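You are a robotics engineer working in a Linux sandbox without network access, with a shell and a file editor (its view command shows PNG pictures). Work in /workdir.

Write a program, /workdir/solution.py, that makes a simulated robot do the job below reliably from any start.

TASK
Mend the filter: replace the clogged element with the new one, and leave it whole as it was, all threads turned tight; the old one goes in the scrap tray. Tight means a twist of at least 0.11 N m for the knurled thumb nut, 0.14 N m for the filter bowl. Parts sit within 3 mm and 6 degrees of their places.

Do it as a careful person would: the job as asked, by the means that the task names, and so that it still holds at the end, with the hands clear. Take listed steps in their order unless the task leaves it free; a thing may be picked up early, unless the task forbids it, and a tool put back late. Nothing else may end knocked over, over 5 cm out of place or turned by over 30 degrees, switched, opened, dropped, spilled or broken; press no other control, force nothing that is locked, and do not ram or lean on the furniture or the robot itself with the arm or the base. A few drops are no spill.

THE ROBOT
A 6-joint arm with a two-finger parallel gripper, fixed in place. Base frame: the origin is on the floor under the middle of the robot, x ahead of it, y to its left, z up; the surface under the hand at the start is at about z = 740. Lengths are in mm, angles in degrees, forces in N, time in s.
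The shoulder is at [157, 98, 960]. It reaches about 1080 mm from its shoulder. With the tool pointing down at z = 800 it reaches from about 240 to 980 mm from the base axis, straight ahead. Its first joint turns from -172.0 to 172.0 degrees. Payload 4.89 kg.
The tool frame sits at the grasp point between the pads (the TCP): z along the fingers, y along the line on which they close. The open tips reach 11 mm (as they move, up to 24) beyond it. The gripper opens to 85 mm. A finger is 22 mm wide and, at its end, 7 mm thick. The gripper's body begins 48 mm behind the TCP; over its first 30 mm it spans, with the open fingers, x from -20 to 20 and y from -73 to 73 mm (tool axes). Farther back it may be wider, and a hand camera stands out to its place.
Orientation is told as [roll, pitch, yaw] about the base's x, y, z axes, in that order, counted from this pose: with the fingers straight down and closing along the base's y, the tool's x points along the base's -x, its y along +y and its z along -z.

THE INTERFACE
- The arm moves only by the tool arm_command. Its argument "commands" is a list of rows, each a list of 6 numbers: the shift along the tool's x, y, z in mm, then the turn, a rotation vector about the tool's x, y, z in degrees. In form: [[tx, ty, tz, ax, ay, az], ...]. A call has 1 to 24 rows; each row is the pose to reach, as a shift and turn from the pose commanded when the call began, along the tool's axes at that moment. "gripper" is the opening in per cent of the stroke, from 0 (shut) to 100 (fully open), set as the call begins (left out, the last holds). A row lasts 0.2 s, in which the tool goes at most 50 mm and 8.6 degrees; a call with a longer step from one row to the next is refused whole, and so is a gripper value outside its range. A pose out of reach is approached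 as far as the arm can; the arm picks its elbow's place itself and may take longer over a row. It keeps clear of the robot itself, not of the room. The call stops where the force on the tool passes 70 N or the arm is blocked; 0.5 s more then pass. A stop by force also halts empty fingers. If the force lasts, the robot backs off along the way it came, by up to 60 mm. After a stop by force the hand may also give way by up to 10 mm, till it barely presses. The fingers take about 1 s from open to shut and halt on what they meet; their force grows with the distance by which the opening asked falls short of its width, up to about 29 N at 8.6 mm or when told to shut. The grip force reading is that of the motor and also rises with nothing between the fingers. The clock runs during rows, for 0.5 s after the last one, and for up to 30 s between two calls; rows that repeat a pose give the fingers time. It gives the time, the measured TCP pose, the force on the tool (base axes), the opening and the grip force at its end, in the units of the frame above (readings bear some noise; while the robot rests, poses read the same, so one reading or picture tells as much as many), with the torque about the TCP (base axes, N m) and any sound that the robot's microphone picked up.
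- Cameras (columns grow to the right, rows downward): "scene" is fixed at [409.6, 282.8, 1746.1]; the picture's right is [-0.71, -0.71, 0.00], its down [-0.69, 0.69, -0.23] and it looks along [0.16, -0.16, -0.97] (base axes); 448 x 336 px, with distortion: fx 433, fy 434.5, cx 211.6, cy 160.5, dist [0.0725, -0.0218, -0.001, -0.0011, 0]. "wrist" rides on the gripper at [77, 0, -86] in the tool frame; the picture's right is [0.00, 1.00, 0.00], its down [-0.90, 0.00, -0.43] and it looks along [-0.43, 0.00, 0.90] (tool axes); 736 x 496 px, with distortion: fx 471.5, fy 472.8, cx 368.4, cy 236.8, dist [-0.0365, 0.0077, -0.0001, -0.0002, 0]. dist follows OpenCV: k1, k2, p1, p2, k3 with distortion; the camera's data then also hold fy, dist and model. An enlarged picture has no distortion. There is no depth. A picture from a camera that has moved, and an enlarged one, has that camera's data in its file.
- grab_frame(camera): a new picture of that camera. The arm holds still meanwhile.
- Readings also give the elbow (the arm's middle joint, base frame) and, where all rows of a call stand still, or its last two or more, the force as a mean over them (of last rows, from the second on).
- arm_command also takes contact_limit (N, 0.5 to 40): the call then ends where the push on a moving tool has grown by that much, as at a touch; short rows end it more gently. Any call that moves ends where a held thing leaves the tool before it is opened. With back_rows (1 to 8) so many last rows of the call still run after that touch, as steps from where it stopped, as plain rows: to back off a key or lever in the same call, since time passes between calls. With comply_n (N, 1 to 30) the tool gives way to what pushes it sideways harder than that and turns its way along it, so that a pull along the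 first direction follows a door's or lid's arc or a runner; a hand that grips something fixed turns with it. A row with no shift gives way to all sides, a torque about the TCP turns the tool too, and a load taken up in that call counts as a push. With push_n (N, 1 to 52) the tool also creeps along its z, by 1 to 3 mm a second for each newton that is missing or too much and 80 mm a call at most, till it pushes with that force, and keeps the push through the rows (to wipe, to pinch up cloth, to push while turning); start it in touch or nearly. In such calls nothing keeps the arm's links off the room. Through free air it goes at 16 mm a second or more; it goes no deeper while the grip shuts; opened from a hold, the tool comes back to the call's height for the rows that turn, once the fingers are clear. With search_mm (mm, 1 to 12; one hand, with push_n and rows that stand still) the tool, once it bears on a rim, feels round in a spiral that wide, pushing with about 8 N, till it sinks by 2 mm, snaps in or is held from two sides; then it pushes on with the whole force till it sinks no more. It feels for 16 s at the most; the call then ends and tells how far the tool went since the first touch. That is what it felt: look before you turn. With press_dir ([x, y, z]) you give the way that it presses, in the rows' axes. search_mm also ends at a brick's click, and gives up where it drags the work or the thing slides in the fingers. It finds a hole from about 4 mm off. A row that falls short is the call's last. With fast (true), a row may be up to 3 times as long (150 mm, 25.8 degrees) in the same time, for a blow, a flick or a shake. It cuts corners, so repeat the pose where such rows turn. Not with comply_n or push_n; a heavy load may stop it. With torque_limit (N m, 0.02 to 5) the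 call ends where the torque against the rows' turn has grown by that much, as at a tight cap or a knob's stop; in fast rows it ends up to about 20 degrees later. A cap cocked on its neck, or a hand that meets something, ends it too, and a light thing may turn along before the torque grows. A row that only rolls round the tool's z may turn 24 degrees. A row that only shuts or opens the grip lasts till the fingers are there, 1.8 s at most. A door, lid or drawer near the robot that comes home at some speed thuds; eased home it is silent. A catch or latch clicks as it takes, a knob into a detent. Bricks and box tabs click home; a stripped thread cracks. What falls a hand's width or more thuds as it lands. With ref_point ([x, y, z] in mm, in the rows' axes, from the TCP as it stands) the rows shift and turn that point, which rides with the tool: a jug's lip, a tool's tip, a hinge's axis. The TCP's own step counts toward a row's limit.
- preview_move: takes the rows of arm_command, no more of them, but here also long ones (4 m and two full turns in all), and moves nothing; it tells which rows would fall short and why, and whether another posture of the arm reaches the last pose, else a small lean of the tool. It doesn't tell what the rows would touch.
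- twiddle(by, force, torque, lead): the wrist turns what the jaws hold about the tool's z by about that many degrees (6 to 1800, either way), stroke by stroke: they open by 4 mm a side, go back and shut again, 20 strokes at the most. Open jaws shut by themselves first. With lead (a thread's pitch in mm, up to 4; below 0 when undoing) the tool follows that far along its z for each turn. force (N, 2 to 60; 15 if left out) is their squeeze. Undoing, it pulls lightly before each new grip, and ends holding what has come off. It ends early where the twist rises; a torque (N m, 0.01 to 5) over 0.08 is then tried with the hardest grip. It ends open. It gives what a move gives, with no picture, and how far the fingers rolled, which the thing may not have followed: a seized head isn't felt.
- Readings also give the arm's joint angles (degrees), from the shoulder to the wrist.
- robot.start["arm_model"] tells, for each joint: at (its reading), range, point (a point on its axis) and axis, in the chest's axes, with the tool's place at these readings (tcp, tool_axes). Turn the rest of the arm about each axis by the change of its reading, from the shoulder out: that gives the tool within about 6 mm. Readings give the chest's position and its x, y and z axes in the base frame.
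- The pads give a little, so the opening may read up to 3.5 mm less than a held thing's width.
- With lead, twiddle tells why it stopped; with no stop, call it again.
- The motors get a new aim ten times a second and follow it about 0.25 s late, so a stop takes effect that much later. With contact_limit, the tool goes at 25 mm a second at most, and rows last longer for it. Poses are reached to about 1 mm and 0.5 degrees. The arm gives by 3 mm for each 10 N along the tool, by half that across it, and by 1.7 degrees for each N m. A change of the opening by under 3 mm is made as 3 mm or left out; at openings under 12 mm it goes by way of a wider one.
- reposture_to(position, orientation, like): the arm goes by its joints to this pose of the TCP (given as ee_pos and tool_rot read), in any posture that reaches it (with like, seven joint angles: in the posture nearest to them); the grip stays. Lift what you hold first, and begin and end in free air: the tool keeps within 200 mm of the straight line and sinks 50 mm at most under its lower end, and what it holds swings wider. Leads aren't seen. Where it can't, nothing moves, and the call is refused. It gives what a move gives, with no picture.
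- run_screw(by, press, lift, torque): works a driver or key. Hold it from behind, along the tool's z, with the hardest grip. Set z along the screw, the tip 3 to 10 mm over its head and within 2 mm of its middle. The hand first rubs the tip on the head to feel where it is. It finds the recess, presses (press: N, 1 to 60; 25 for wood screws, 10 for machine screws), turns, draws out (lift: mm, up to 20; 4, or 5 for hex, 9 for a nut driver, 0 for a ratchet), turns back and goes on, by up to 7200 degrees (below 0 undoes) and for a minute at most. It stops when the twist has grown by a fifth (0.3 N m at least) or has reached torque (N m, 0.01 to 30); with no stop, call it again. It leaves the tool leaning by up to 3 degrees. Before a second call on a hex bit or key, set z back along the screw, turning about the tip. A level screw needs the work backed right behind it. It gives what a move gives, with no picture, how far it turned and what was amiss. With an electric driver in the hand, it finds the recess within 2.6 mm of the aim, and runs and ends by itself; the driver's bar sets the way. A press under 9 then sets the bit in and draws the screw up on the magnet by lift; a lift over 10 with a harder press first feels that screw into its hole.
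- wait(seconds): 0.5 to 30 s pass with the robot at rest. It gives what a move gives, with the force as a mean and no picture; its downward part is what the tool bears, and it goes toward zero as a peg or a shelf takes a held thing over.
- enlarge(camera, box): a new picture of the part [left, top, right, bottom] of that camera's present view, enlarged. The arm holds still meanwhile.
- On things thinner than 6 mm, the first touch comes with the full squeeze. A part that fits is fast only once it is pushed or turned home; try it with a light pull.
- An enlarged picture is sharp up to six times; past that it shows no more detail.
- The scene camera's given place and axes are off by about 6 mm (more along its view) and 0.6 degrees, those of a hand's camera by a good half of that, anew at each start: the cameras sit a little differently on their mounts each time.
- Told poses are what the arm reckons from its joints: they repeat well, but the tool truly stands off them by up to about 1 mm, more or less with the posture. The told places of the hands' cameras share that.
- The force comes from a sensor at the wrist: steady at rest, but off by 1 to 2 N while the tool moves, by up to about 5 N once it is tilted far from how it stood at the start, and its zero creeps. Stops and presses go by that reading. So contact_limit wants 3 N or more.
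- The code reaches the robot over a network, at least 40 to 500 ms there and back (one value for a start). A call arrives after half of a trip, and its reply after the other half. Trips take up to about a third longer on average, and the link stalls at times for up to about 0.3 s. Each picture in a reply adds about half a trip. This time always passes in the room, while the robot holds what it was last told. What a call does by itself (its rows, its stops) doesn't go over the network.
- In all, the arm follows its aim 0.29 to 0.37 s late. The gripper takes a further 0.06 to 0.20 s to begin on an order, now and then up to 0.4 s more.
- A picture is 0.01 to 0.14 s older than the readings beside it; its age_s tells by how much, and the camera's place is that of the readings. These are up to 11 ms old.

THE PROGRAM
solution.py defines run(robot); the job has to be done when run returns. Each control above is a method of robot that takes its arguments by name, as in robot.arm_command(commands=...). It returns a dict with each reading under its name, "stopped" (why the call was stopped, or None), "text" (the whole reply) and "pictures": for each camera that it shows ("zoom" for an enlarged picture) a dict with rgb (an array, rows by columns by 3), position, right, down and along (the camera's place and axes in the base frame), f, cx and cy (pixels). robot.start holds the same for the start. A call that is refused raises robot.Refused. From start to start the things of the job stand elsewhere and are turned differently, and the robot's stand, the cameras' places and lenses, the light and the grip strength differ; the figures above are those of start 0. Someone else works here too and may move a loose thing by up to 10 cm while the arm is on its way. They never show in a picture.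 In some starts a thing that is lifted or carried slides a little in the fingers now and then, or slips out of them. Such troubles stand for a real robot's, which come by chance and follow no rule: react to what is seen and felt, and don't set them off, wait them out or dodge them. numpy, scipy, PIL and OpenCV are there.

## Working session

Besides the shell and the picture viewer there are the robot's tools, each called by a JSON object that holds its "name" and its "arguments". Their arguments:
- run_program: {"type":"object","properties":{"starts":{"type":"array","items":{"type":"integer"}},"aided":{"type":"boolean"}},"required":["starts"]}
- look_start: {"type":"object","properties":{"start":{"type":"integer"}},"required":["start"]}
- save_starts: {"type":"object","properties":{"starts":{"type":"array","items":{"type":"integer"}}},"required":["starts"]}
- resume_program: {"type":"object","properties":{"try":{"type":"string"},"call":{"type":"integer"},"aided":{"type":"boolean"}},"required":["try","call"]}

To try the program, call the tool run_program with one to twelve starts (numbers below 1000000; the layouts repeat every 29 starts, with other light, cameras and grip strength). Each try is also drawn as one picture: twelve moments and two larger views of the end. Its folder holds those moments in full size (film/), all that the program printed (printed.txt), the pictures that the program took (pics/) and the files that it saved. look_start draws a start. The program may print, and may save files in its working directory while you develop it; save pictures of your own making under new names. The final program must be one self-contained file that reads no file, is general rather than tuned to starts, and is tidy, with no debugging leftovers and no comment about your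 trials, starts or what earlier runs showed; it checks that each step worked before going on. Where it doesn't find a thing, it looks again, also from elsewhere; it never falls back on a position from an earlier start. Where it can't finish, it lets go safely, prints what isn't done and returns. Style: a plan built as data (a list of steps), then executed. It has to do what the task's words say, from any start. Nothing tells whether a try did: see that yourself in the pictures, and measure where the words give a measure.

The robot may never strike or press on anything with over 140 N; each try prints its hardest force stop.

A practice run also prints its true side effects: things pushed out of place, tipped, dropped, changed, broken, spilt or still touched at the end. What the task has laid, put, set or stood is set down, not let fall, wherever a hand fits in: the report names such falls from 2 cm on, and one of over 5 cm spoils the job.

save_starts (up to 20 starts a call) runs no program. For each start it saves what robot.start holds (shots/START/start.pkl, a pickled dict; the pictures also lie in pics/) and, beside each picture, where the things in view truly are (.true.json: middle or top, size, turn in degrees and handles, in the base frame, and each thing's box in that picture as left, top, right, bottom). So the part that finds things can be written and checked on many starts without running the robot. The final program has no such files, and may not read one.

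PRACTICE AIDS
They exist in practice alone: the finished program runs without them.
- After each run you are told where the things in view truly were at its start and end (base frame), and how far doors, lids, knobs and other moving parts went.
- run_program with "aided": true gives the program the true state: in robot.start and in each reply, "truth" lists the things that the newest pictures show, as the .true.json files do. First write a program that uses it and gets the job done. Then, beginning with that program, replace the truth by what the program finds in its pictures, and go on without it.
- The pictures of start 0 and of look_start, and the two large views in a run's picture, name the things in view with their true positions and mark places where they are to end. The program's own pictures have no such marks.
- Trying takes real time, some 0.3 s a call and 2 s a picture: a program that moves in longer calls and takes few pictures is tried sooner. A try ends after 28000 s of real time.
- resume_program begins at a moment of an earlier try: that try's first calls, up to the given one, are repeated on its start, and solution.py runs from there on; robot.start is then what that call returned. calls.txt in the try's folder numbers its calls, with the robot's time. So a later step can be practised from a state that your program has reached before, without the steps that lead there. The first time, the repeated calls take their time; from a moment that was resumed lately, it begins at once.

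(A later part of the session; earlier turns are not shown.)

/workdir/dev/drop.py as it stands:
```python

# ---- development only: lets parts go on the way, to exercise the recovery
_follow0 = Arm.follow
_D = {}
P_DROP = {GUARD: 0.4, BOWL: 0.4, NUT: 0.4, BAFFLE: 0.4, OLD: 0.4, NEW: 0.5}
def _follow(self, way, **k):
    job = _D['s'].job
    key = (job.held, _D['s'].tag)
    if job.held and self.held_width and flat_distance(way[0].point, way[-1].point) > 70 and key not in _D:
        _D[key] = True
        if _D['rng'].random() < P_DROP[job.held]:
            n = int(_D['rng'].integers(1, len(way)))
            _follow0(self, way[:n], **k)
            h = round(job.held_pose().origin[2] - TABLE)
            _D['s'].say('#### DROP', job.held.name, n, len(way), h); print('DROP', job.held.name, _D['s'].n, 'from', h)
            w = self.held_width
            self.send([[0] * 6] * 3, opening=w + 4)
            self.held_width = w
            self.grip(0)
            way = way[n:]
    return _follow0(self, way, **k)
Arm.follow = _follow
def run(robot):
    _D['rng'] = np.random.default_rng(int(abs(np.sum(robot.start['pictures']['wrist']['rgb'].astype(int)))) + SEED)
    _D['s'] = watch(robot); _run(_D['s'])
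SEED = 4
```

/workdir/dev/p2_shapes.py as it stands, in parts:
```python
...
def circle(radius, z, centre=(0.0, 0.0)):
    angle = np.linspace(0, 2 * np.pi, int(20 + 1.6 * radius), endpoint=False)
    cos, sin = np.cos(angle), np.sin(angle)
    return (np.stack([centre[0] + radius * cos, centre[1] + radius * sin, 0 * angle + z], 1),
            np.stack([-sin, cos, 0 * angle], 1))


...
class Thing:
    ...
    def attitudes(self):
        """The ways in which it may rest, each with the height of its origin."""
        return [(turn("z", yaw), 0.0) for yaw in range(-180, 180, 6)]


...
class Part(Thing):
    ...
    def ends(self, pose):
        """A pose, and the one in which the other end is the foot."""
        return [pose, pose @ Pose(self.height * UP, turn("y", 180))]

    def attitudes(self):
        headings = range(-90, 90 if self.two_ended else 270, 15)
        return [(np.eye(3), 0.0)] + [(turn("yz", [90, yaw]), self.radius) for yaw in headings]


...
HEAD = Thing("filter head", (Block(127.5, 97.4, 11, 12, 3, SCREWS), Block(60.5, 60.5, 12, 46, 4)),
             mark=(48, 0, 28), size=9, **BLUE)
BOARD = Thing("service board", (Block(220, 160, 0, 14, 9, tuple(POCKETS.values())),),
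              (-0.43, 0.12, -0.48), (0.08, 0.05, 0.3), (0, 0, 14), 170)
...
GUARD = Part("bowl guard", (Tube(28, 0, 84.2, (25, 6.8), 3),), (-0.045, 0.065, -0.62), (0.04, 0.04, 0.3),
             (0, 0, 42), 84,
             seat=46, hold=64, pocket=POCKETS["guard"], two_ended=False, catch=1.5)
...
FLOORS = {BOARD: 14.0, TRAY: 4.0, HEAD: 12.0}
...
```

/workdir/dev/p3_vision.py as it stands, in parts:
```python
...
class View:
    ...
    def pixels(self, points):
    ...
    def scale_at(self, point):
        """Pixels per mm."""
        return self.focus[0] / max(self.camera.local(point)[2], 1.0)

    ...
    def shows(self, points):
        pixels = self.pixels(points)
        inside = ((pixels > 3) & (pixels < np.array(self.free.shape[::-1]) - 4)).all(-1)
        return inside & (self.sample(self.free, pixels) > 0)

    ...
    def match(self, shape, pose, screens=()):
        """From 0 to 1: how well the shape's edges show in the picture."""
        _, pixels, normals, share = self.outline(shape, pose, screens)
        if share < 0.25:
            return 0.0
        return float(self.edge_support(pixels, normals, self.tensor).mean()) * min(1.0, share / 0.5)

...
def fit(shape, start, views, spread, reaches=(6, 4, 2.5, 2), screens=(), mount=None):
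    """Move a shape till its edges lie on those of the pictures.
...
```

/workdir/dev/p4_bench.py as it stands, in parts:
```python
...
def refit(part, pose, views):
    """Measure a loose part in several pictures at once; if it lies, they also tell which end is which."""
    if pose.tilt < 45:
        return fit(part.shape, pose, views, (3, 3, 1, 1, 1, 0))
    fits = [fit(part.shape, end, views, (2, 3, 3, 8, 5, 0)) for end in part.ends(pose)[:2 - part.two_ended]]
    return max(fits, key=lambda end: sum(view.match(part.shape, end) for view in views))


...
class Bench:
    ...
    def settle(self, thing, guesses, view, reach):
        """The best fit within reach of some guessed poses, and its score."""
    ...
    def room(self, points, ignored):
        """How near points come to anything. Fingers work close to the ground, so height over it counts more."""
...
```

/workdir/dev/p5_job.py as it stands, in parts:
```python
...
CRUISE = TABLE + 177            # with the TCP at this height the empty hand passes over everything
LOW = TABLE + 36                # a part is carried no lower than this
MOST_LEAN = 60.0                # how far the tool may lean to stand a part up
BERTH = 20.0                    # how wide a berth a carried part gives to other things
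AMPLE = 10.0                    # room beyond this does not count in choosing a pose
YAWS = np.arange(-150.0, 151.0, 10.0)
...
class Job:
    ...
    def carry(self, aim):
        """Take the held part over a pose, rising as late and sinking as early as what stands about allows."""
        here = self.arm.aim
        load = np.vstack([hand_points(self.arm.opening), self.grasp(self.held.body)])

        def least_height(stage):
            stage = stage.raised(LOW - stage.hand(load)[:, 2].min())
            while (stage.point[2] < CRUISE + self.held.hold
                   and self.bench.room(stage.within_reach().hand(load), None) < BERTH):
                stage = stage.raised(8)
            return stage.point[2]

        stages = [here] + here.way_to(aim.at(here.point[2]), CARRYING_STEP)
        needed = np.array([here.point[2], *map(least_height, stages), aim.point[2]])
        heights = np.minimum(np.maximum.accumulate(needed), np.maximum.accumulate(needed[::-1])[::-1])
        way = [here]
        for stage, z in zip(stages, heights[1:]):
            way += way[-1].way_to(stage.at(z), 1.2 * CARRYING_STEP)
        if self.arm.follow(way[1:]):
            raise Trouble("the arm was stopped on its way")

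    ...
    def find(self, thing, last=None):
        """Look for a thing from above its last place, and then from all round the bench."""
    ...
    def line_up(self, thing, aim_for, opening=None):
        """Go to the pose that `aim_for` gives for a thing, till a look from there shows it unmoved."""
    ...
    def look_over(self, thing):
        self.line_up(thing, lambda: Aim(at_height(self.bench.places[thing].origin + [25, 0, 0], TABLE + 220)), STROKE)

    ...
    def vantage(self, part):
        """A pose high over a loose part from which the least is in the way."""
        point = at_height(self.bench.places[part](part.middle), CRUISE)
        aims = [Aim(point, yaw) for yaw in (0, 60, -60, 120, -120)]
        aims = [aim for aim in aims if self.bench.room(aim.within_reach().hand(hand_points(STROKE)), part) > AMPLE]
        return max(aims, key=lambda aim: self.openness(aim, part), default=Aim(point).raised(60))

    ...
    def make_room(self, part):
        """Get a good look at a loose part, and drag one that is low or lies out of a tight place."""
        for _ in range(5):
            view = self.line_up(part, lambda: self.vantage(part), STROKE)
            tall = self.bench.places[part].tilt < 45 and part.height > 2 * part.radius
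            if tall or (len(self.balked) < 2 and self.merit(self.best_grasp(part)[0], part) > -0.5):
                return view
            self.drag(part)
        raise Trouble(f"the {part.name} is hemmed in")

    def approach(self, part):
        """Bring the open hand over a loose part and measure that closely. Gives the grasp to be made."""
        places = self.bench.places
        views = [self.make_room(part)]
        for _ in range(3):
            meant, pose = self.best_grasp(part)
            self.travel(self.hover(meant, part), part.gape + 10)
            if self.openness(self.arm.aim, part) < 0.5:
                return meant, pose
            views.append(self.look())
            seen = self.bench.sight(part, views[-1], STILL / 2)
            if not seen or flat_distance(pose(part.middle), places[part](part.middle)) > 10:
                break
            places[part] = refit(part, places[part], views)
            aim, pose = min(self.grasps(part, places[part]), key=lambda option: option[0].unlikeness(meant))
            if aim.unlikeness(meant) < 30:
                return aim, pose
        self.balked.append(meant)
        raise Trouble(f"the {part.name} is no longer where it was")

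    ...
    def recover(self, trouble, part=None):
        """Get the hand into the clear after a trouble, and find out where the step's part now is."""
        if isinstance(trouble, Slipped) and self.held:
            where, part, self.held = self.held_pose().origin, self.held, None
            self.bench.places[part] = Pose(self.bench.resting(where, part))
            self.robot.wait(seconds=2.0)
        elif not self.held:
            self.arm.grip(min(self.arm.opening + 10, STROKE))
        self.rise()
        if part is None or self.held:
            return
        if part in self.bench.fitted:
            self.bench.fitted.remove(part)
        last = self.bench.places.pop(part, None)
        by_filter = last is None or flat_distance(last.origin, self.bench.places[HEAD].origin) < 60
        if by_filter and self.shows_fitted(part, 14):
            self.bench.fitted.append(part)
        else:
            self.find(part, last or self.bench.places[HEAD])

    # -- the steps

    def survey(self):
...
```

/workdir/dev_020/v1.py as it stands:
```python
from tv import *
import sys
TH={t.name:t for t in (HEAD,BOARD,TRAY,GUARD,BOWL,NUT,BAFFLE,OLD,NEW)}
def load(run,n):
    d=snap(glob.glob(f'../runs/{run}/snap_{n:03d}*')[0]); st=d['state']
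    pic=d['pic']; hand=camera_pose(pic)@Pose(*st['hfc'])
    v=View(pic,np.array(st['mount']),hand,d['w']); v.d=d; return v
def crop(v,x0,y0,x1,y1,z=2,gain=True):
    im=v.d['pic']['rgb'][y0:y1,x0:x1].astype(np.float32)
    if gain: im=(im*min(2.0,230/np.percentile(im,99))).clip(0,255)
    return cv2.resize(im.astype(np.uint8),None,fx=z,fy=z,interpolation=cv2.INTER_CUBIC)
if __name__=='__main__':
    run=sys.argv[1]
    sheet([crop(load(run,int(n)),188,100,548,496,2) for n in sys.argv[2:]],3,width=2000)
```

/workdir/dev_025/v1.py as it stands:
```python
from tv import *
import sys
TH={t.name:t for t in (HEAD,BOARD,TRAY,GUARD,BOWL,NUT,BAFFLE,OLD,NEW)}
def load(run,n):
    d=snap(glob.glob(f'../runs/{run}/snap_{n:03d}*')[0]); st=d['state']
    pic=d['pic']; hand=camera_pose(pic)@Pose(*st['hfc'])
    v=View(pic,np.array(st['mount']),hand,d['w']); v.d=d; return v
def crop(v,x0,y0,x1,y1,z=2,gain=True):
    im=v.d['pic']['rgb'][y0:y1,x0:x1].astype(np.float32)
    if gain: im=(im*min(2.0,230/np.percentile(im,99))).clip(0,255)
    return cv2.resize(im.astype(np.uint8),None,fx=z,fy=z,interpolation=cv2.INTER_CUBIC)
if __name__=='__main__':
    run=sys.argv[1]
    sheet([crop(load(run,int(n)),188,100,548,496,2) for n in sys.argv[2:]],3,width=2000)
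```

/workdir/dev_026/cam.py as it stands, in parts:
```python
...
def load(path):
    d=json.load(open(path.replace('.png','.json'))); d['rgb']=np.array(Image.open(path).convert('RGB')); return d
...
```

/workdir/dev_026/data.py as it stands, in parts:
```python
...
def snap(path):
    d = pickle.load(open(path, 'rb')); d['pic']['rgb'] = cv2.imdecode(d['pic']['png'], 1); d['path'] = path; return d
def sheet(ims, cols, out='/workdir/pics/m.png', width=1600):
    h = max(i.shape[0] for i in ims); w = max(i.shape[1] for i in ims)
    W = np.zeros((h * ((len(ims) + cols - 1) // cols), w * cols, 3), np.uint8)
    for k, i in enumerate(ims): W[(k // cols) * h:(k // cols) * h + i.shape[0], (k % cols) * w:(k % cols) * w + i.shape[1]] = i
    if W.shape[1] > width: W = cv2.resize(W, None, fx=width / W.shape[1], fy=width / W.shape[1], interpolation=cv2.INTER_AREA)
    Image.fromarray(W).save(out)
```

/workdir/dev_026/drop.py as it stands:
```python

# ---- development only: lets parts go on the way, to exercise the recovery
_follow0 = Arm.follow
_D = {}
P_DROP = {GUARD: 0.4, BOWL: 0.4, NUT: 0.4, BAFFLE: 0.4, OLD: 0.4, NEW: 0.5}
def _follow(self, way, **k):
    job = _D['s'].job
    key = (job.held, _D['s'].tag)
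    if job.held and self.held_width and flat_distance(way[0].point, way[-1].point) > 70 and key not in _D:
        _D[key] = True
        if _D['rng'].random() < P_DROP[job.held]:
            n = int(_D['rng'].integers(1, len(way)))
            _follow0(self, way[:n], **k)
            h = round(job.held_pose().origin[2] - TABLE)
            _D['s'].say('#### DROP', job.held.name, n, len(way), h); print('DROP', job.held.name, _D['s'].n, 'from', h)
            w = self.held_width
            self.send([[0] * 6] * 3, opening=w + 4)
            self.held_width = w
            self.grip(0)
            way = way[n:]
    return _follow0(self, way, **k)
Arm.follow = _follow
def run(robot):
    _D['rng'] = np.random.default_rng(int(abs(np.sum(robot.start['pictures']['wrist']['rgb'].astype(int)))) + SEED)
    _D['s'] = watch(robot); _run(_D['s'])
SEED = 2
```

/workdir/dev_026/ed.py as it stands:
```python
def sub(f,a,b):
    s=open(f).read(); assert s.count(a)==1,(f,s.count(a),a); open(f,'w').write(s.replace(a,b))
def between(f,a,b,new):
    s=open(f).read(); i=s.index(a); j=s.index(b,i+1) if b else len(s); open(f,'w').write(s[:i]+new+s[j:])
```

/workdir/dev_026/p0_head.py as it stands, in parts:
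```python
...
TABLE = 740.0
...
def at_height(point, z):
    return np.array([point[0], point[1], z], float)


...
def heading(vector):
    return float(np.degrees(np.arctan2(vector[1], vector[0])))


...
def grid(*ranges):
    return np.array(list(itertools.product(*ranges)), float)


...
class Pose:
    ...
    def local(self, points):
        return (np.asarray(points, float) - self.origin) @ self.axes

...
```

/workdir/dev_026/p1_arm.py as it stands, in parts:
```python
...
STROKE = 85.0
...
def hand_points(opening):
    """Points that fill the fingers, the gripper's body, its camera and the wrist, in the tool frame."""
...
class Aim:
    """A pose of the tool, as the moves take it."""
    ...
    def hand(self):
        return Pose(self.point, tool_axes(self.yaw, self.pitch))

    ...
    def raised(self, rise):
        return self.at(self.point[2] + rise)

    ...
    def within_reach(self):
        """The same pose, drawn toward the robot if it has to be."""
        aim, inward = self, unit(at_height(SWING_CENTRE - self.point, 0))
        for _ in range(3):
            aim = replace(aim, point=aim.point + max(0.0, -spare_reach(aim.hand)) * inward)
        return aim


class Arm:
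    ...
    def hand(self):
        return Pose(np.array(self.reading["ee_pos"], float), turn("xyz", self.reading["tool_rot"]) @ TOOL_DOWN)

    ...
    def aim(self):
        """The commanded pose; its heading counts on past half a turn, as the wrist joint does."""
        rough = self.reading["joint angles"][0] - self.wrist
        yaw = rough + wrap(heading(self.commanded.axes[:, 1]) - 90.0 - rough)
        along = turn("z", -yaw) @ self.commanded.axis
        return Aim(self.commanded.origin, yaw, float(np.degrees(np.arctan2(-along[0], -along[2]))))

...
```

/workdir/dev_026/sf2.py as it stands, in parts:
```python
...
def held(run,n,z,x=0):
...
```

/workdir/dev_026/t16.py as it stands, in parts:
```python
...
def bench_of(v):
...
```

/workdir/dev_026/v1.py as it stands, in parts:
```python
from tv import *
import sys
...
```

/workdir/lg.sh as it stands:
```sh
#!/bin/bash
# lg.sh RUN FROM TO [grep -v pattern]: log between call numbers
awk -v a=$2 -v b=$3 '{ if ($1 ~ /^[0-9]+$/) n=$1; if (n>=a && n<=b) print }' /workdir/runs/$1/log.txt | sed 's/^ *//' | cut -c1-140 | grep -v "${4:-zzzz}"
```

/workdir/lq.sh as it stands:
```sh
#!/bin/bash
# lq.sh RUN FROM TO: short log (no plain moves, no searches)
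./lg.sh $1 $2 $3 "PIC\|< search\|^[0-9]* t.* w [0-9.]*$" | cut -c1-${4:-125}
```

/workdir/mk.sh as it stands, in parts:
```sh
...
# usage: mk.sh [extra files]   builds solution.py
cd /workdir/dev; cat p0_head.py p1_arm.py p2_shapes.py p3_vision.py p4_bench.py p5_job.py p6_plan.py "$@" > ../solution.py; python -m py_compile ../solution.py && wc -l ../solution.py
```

View /workdir/pics/m.png

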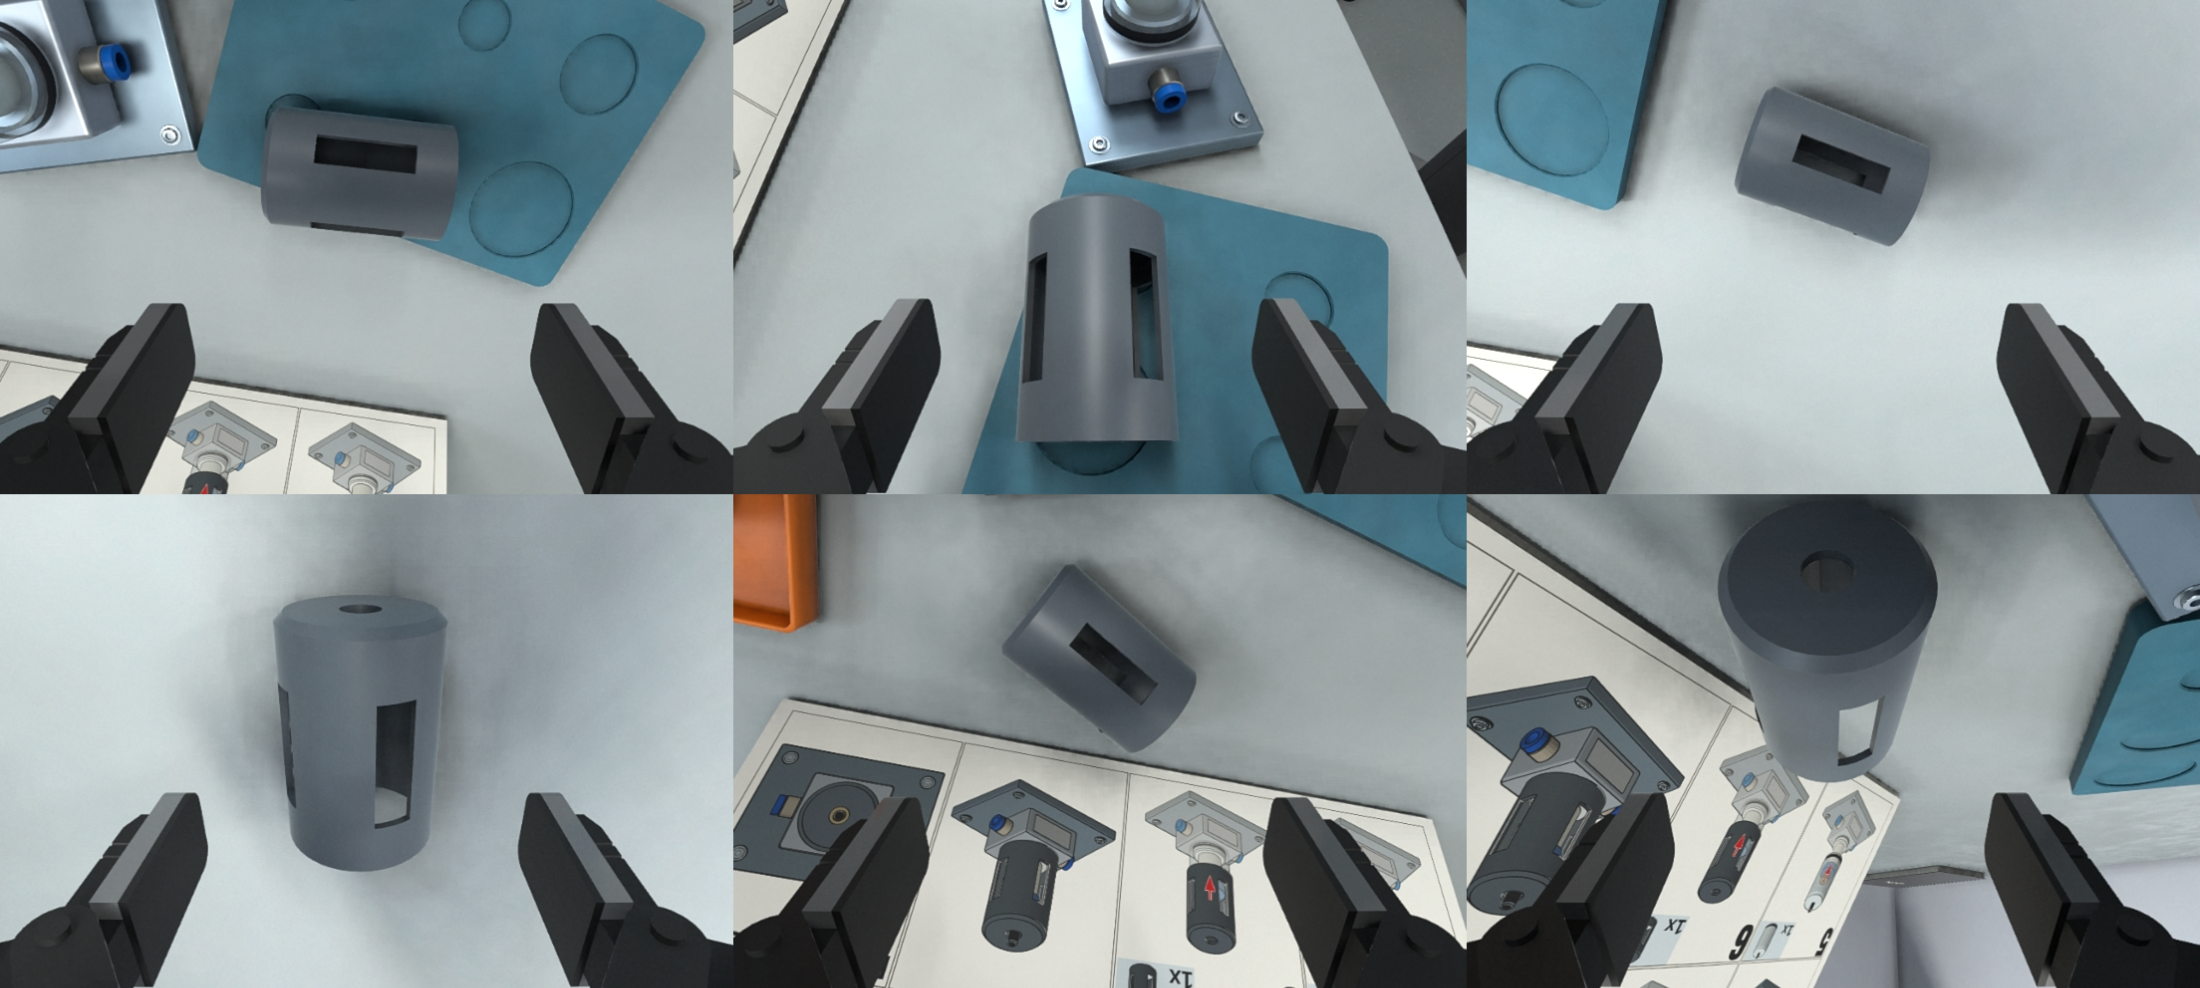

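```bash
cd /workdir; ./lq.sh 028_start130 312 400 | head -120
```

```text
TRUE bowl guard 680 495 794 yaw -102 tilt 0
TRUE bowl guard 679 495 796 yaw -99 tilt 1
HOLD bowl guard [-0.1 -0.9 44.5] tilt 1
> offer bowl guard .
> carry <546.9 212.3 960.5 y-0 p-0.2>
315 t643 584.6 292.8 873.9 r 0.1 0.0 -0.3 F 0.1 -0.4 0.2 T 0.0 w 7.6 stopped in row 19: the held thing left the tool
TRUE bowl guard 586 275 789 yaw -95 tilt 47
SLID bowl guard [ -1.5 -17.9  84.9] tilt 47
! carry Slipped('it slipped out of the fingers')
! offer Slipped('it slipped out of the fingers')
> recover it slipped out of the fingers bowl guard
> find bowl guard [584.5 292.9 740.0 tilt 0 yaw 0]
> pick_up bowl guard
< sight bowl guard True [587.7 312.9 780.0 tilt 90 yaw -89] 0.48
< sight bowl guard True [528.1 271.6 768.0 tilt 90 yaw -15] 0.46
< sight bowl guard True [592.4 311.0 767.9 tilt 90 yaw -90] 0.45
< sight bowl guard True [528.9 271.2 767.9 tilt 90 yaw -15] 0.46
< sight bowl guard False [528.9 271.2 767.9 tilt 90 yaw -15] 0.15
> find bowl guard [528.9 271.2 767.9 tilt 90 yaw -15]
! pick_up Trouble('the bowl guard cannot be kept in sight')
> recover the bowl guard cannot be kept in sight bowl guard
> find bowl guard [479.8 537.6 768.0 tilt 92 yaw -14]
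> pick_up bowl guard
< sight bowl guard True [554.8 322.9 780.0 tilt 90 yaw -14] 0.44
< sight bowl guard True [568.7 245.7 780.1 tilt 90 yaw 76] 0.45
< sight bowl guard True [573.7 250.3 780.1 tilt 92 yaw 76] 0.53
< best_grasp <589.4 314.5 778.3 y76 p50.0> 9.24
< best_grasp <589.4 314.5 778.3 y76 p50.0> 9.24
< sight bowl guard True [577.7 246.9 780.2 tilt 91 yaw 76] 0.37
< best_grasp <588.8 289.8 785.7 y-104 p0.0> 8.96
< sight bowl guard True [597.9 330.1 779.0 tilt 91 yaw -104] 0.25
TRUE bowl guard 585 275 789 yaw -95 tilt 48
TRUE bowl guard 585 275 814 yaw -95 tilt 48
HOLD bowl guard [-15.3   0.3  -4.8] tilt 48
> lay_down
> carry <548.2 -145.5 799.6 y135 p-1.7>
TRUE bowl guard 587 99 856 yaw 10 tilt 47
TRUE bowl guard 538 -136 816 yaw 144 tilt 46
TRUE bowl guard 538 -136 804 yaw 144 tilt 46
< measure_grasp bowl guard 15.87 -0.67 24.48 lean -48.19 match 0.54
TRUE bowl guard 547 -145 786 yaw -136 tilt 90
TRUE bowl guard 547 -145 776 yaw -137 tilt 90
394 t803 557.2 -154.5 774.9 r 0.1 42.0 135.0 F 0.3 -0.5 0.9 T 0.05 w 56.0 stopped in row 10: touch
TRUE bowl guard 547 -145 768 yaw -137 tilt 90
TRUE bowl guard 548 -144 768 yaw -134 tilt 90
< sight bowl guard True [578.6 -174.2 767.4 tilt 91 yaw 135] 0.84
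< sight clogged element True [592.5 6.6 743.0 tilt 0 yaw 78] 0.97
> pick_up bowl guard
< sight bowl guard True [578.6 -174.6 767.4 tilt 91 yaw 135] 0.85
< sight clogged element True [592.5 6.2 743.0 tilt 0 yaw 78] 0.97
< best_grasp <531.8 -127.9 765.6 y-45 p-40.0> 9.55
< best_grasp <531.8 -127.9 765.6 y-45 p-40.0> 9.55
```

```bash
cd /workdir; grep -h "TRUE filter service board" runs/028_start133/log.txt; for r in runs/028*; do echo $r $(awk '/> tighten/{f=1;next} f&&/ T /{for(i=1;i<=NF;i++) if($i=="T") t=$(i+1); if ($0 ~ /w (3|6)[0-9]\./ && last!="") {printf "%s ", last; f=0; last=""} else last=t}' $r/log.txt); done; grep -n "^ *!" runs/028_start135/log.txt runs/028_start132/log.txt runs/028_start124/log.txt
```

```text
       TRUE filter service board 662 375 747 yaw -107 tilt 0
         TRUE filter service board 667 324 747 yaw -112 tilt 0
runs/028_start124 0.18 0.24
runs/028_start125 0.19 0.22
runs/028_start126 0.17 0.24
runs/028_start127 0.22 0.22
runs/028_start128 0.18 0.22
runs/028_start129 0.19 0.22
runs/028_start130 0.18 0.22
runs/028_start131 0.17 0.24
runs/028_start132 0.19 0.22
runs/028_start133 0.2 0.22
runs/028_start134 0.18 0.22
runs/028_start135 0.17 0.22
runs/028_start135/log.txt:570:  ! screw_on Trouble('the filter bowl did not catch its thread')
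runs/028_start132/log.txt:413:  ! offer Trouble('the baffle has slid in the fingers')
runs/028_start124/log.txt:50:  ! pick_up Trouble('the new element is no longer where it was')
```

```bash
cd /workdir/dev; cat > t24.py <<'EOF'
from t16 import *
out=[]
for f in sorted(glob.glob('../runs/02[4578]_*/snap_*guard_*.pkl')):
    if not any(k in f for k in ('line_up','approach','find')): continue
    d=snap(f); t=d['T'].get('bowl guard')
    if not t or abs(t['tilt']-90)>5 or d['state']['held']: continue
    run=f.split('/')[-2]; n=int(f.split('snap_')[1][:3]); v=load(run,n); b=bench_of(v)
    c=np.array(t['centre'],float)
    if not v.shows(c+grid((-30,30),(-30,30),(0,))).all() or np.linalg.norm(v.camera.origin-c)>330: continue
    s,p=b.settle(GUARD,[Pose(c-ax@GUARD.middle,ax) for ax,_ in GUARD.attitudes()[1:]],v,5.0)
    if s<0.45: continue
    fits=[fit(GUARD.shape,e,[v],(2,3,3,8,5,0)) for e in GUARD.ends(p)]
    ms=[v.match(GUARD.shape,e) for e in fits]; k=int(np.argmax(ms)); q=fits[k]
    eye=q.local(v.camera.origin); ob=max(eye[2]-84,-eye[2])/np.hypot(*eye[:2])
    if ob<0.2: continue
    px=v.pixels(c).astype(int); im=v.d['pic']['rgb'].copy()
    im=(im*min(2.5,200/np.percentile(im[max(px[1]-40,0):px[1]+40,max(px[0]-40,0):px[0]+40],90))).clip(0,255).astype(np.uint8)
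    cv2.circle(im,tuple(v.pixels(q([0,0,100])).astype(int)),5,(255,0,0),-1)
    r=int(70*v.scale_at(c)); im=cv2.resize(cv2.getRectSubPix(im,(2*r,2*r),tuple(map(float,px))),(200,200))
    cv2.putText(im,f'{ob:.1f} {ms[k]:.2f}/{ms[1-k]:.2f}',(3,15),0,0.5,(0,255,0),1); out.append(im)
print(len(out)); sheet(out[:60],10,width=2000)
EOF
python t24.py
```

```text
22
```

View /workdir/pics/m.png

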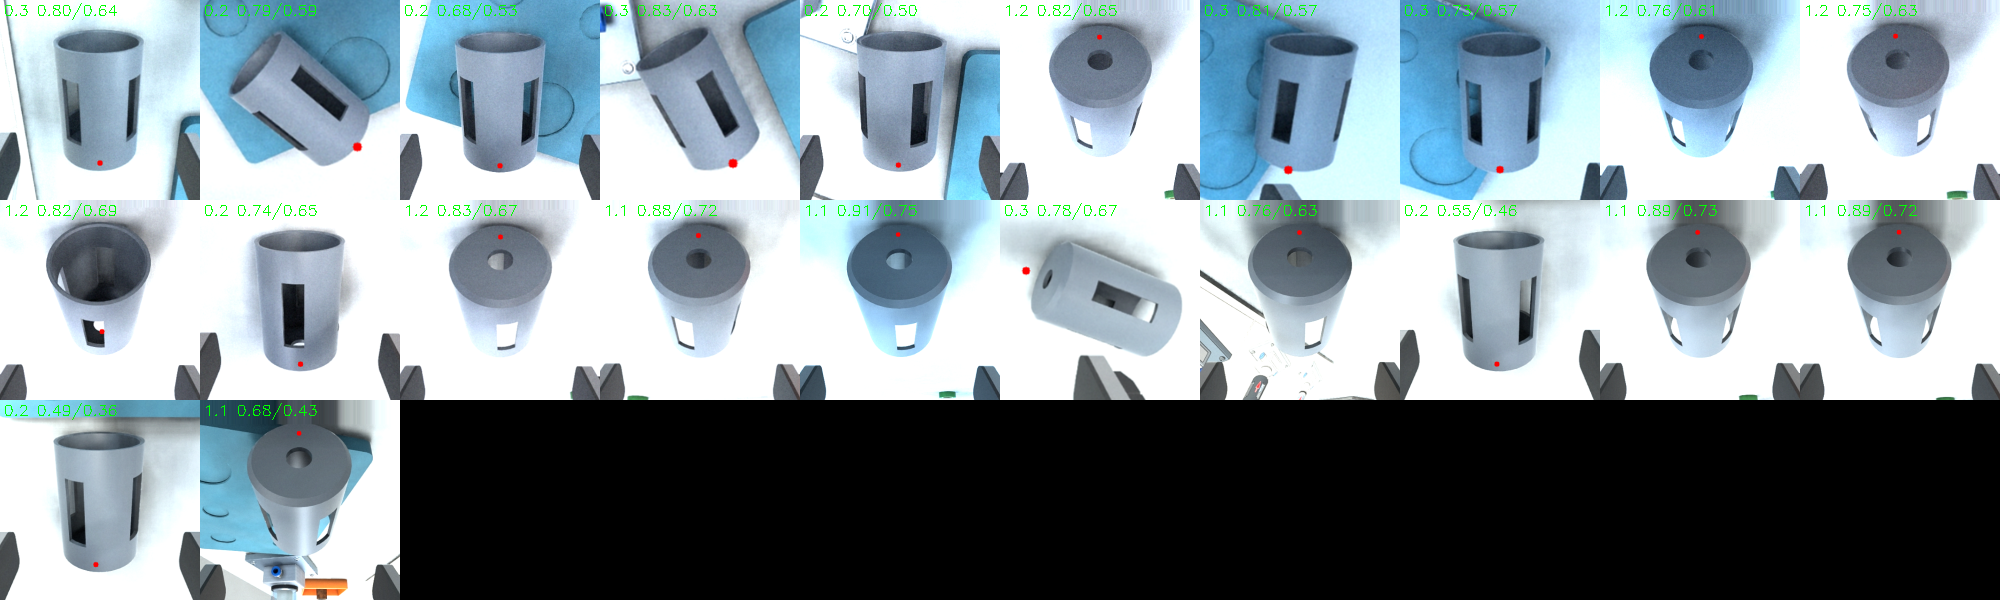

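```bash
cd /workdir/dev; python - <<'EOF'
from ed import *
f='p5_job.py'
sub(f,'''        """A pose high over a loose part from which the least is in the way."""
        point = at_height(self.bench.places[part](part.middle), CRUISE)
        aims = [Aim(point, yaw) for yaw in (0, 60, -60, 120, -120)]
        aims = [aim for aim in aims if self.bench.room(aim.within_reach().hand(hand_points(STROKE)), part) > AMPLE]
''','''        """A pose high over a loose part from which the least is in the way; of a lying guard it shows an end."""
        pose = self.bench.places[part]
        point = at_height(pose(part.middle), CRUISE)
        aims = [Aim(point, yaw) for yaw in (0, 60, -60, 120, -120)]
        if part is GUARD and pose.tilt > 45:
            endwise = [Aim(point - 50 * at_height(way, 0), heading(way)) for way in (pose.axis, -pose.axis)]
            aims = sorted(endwise, key=lambda aim: abs(aim.yaw - self.arm.aim.yaw / 4)) + aims
        aims = [aim for aim in aims if abs(aim.yaw) <= YAWS[-1]
                and self.bench.room(aim.within_reach().hand(hand_points(STROKE)), part) > AMPLE]
''')
sub(f,'''            view = self.line_up(part, lambda: self.vantage(part), STROKE)
            tall = self.bench.places[part].tilt < 45 and part.height > 2 * part.radius
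''','''            view = self.line_up(part, lambda: self.vantage(part), STROKE)
            self.bench.places[part] = refit(part, self.bench.places[part], [view])
            tall = self.bench.places[part].tilt < 45 and part.height > 2 * part.radius
''')
between(f,'''        """Take the held part over a pose, rising''','''            while (stage.point[2] < CRUISE''','''        """Take the held part over a pose, rising as late and sinking as early as what stands about allows.

        The fingers stay high enough not to trap the part against the ground, should it fall.
        """
        here, fingers = self.arm.aim, hand_points(self.arm.opening)
        load = np.vstack([fingers, self.grasp(self.held.body)])
        tumbling = TABLE + FLOORS[BOARD] + np.hypot(self.held.height, 2 * self.held.radius) + 4

        def least_height(stage):
            stage = stage.raised(max(LOW - stage.hand(load)[:, 2].min(), tumbling - stage.hand(fingers)[:, 2].min()))
''')
sub(f,'BERTH = 20.0 ','BERTH = 26.0 ')
sub(f,'''            self.find(part, last or self.bench.places[HEAD])

''','''            self.find(part, last or self.bench.places[HEAD])
        self.look_over(BOARD)

''')
sub(f,'''and find out where the step's part now is."""''','''and find out where the step's part and the board now are."""''')
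EOF
cd ..; sed -i 's/^SEED = 4/SEED = 5/' dev/drop.py; sed -i 's/^P_DROP = .*/P_DROP = {GUARD: 0.3, BOWL: 0.3, NUT: 0.25, BAFFLE: 0.25, OLD: 0.3, NEW: 0.35}/' dev/drop.py; ./mk.sh spy.py drop.py
```

```text
1686 ../solution.py
```

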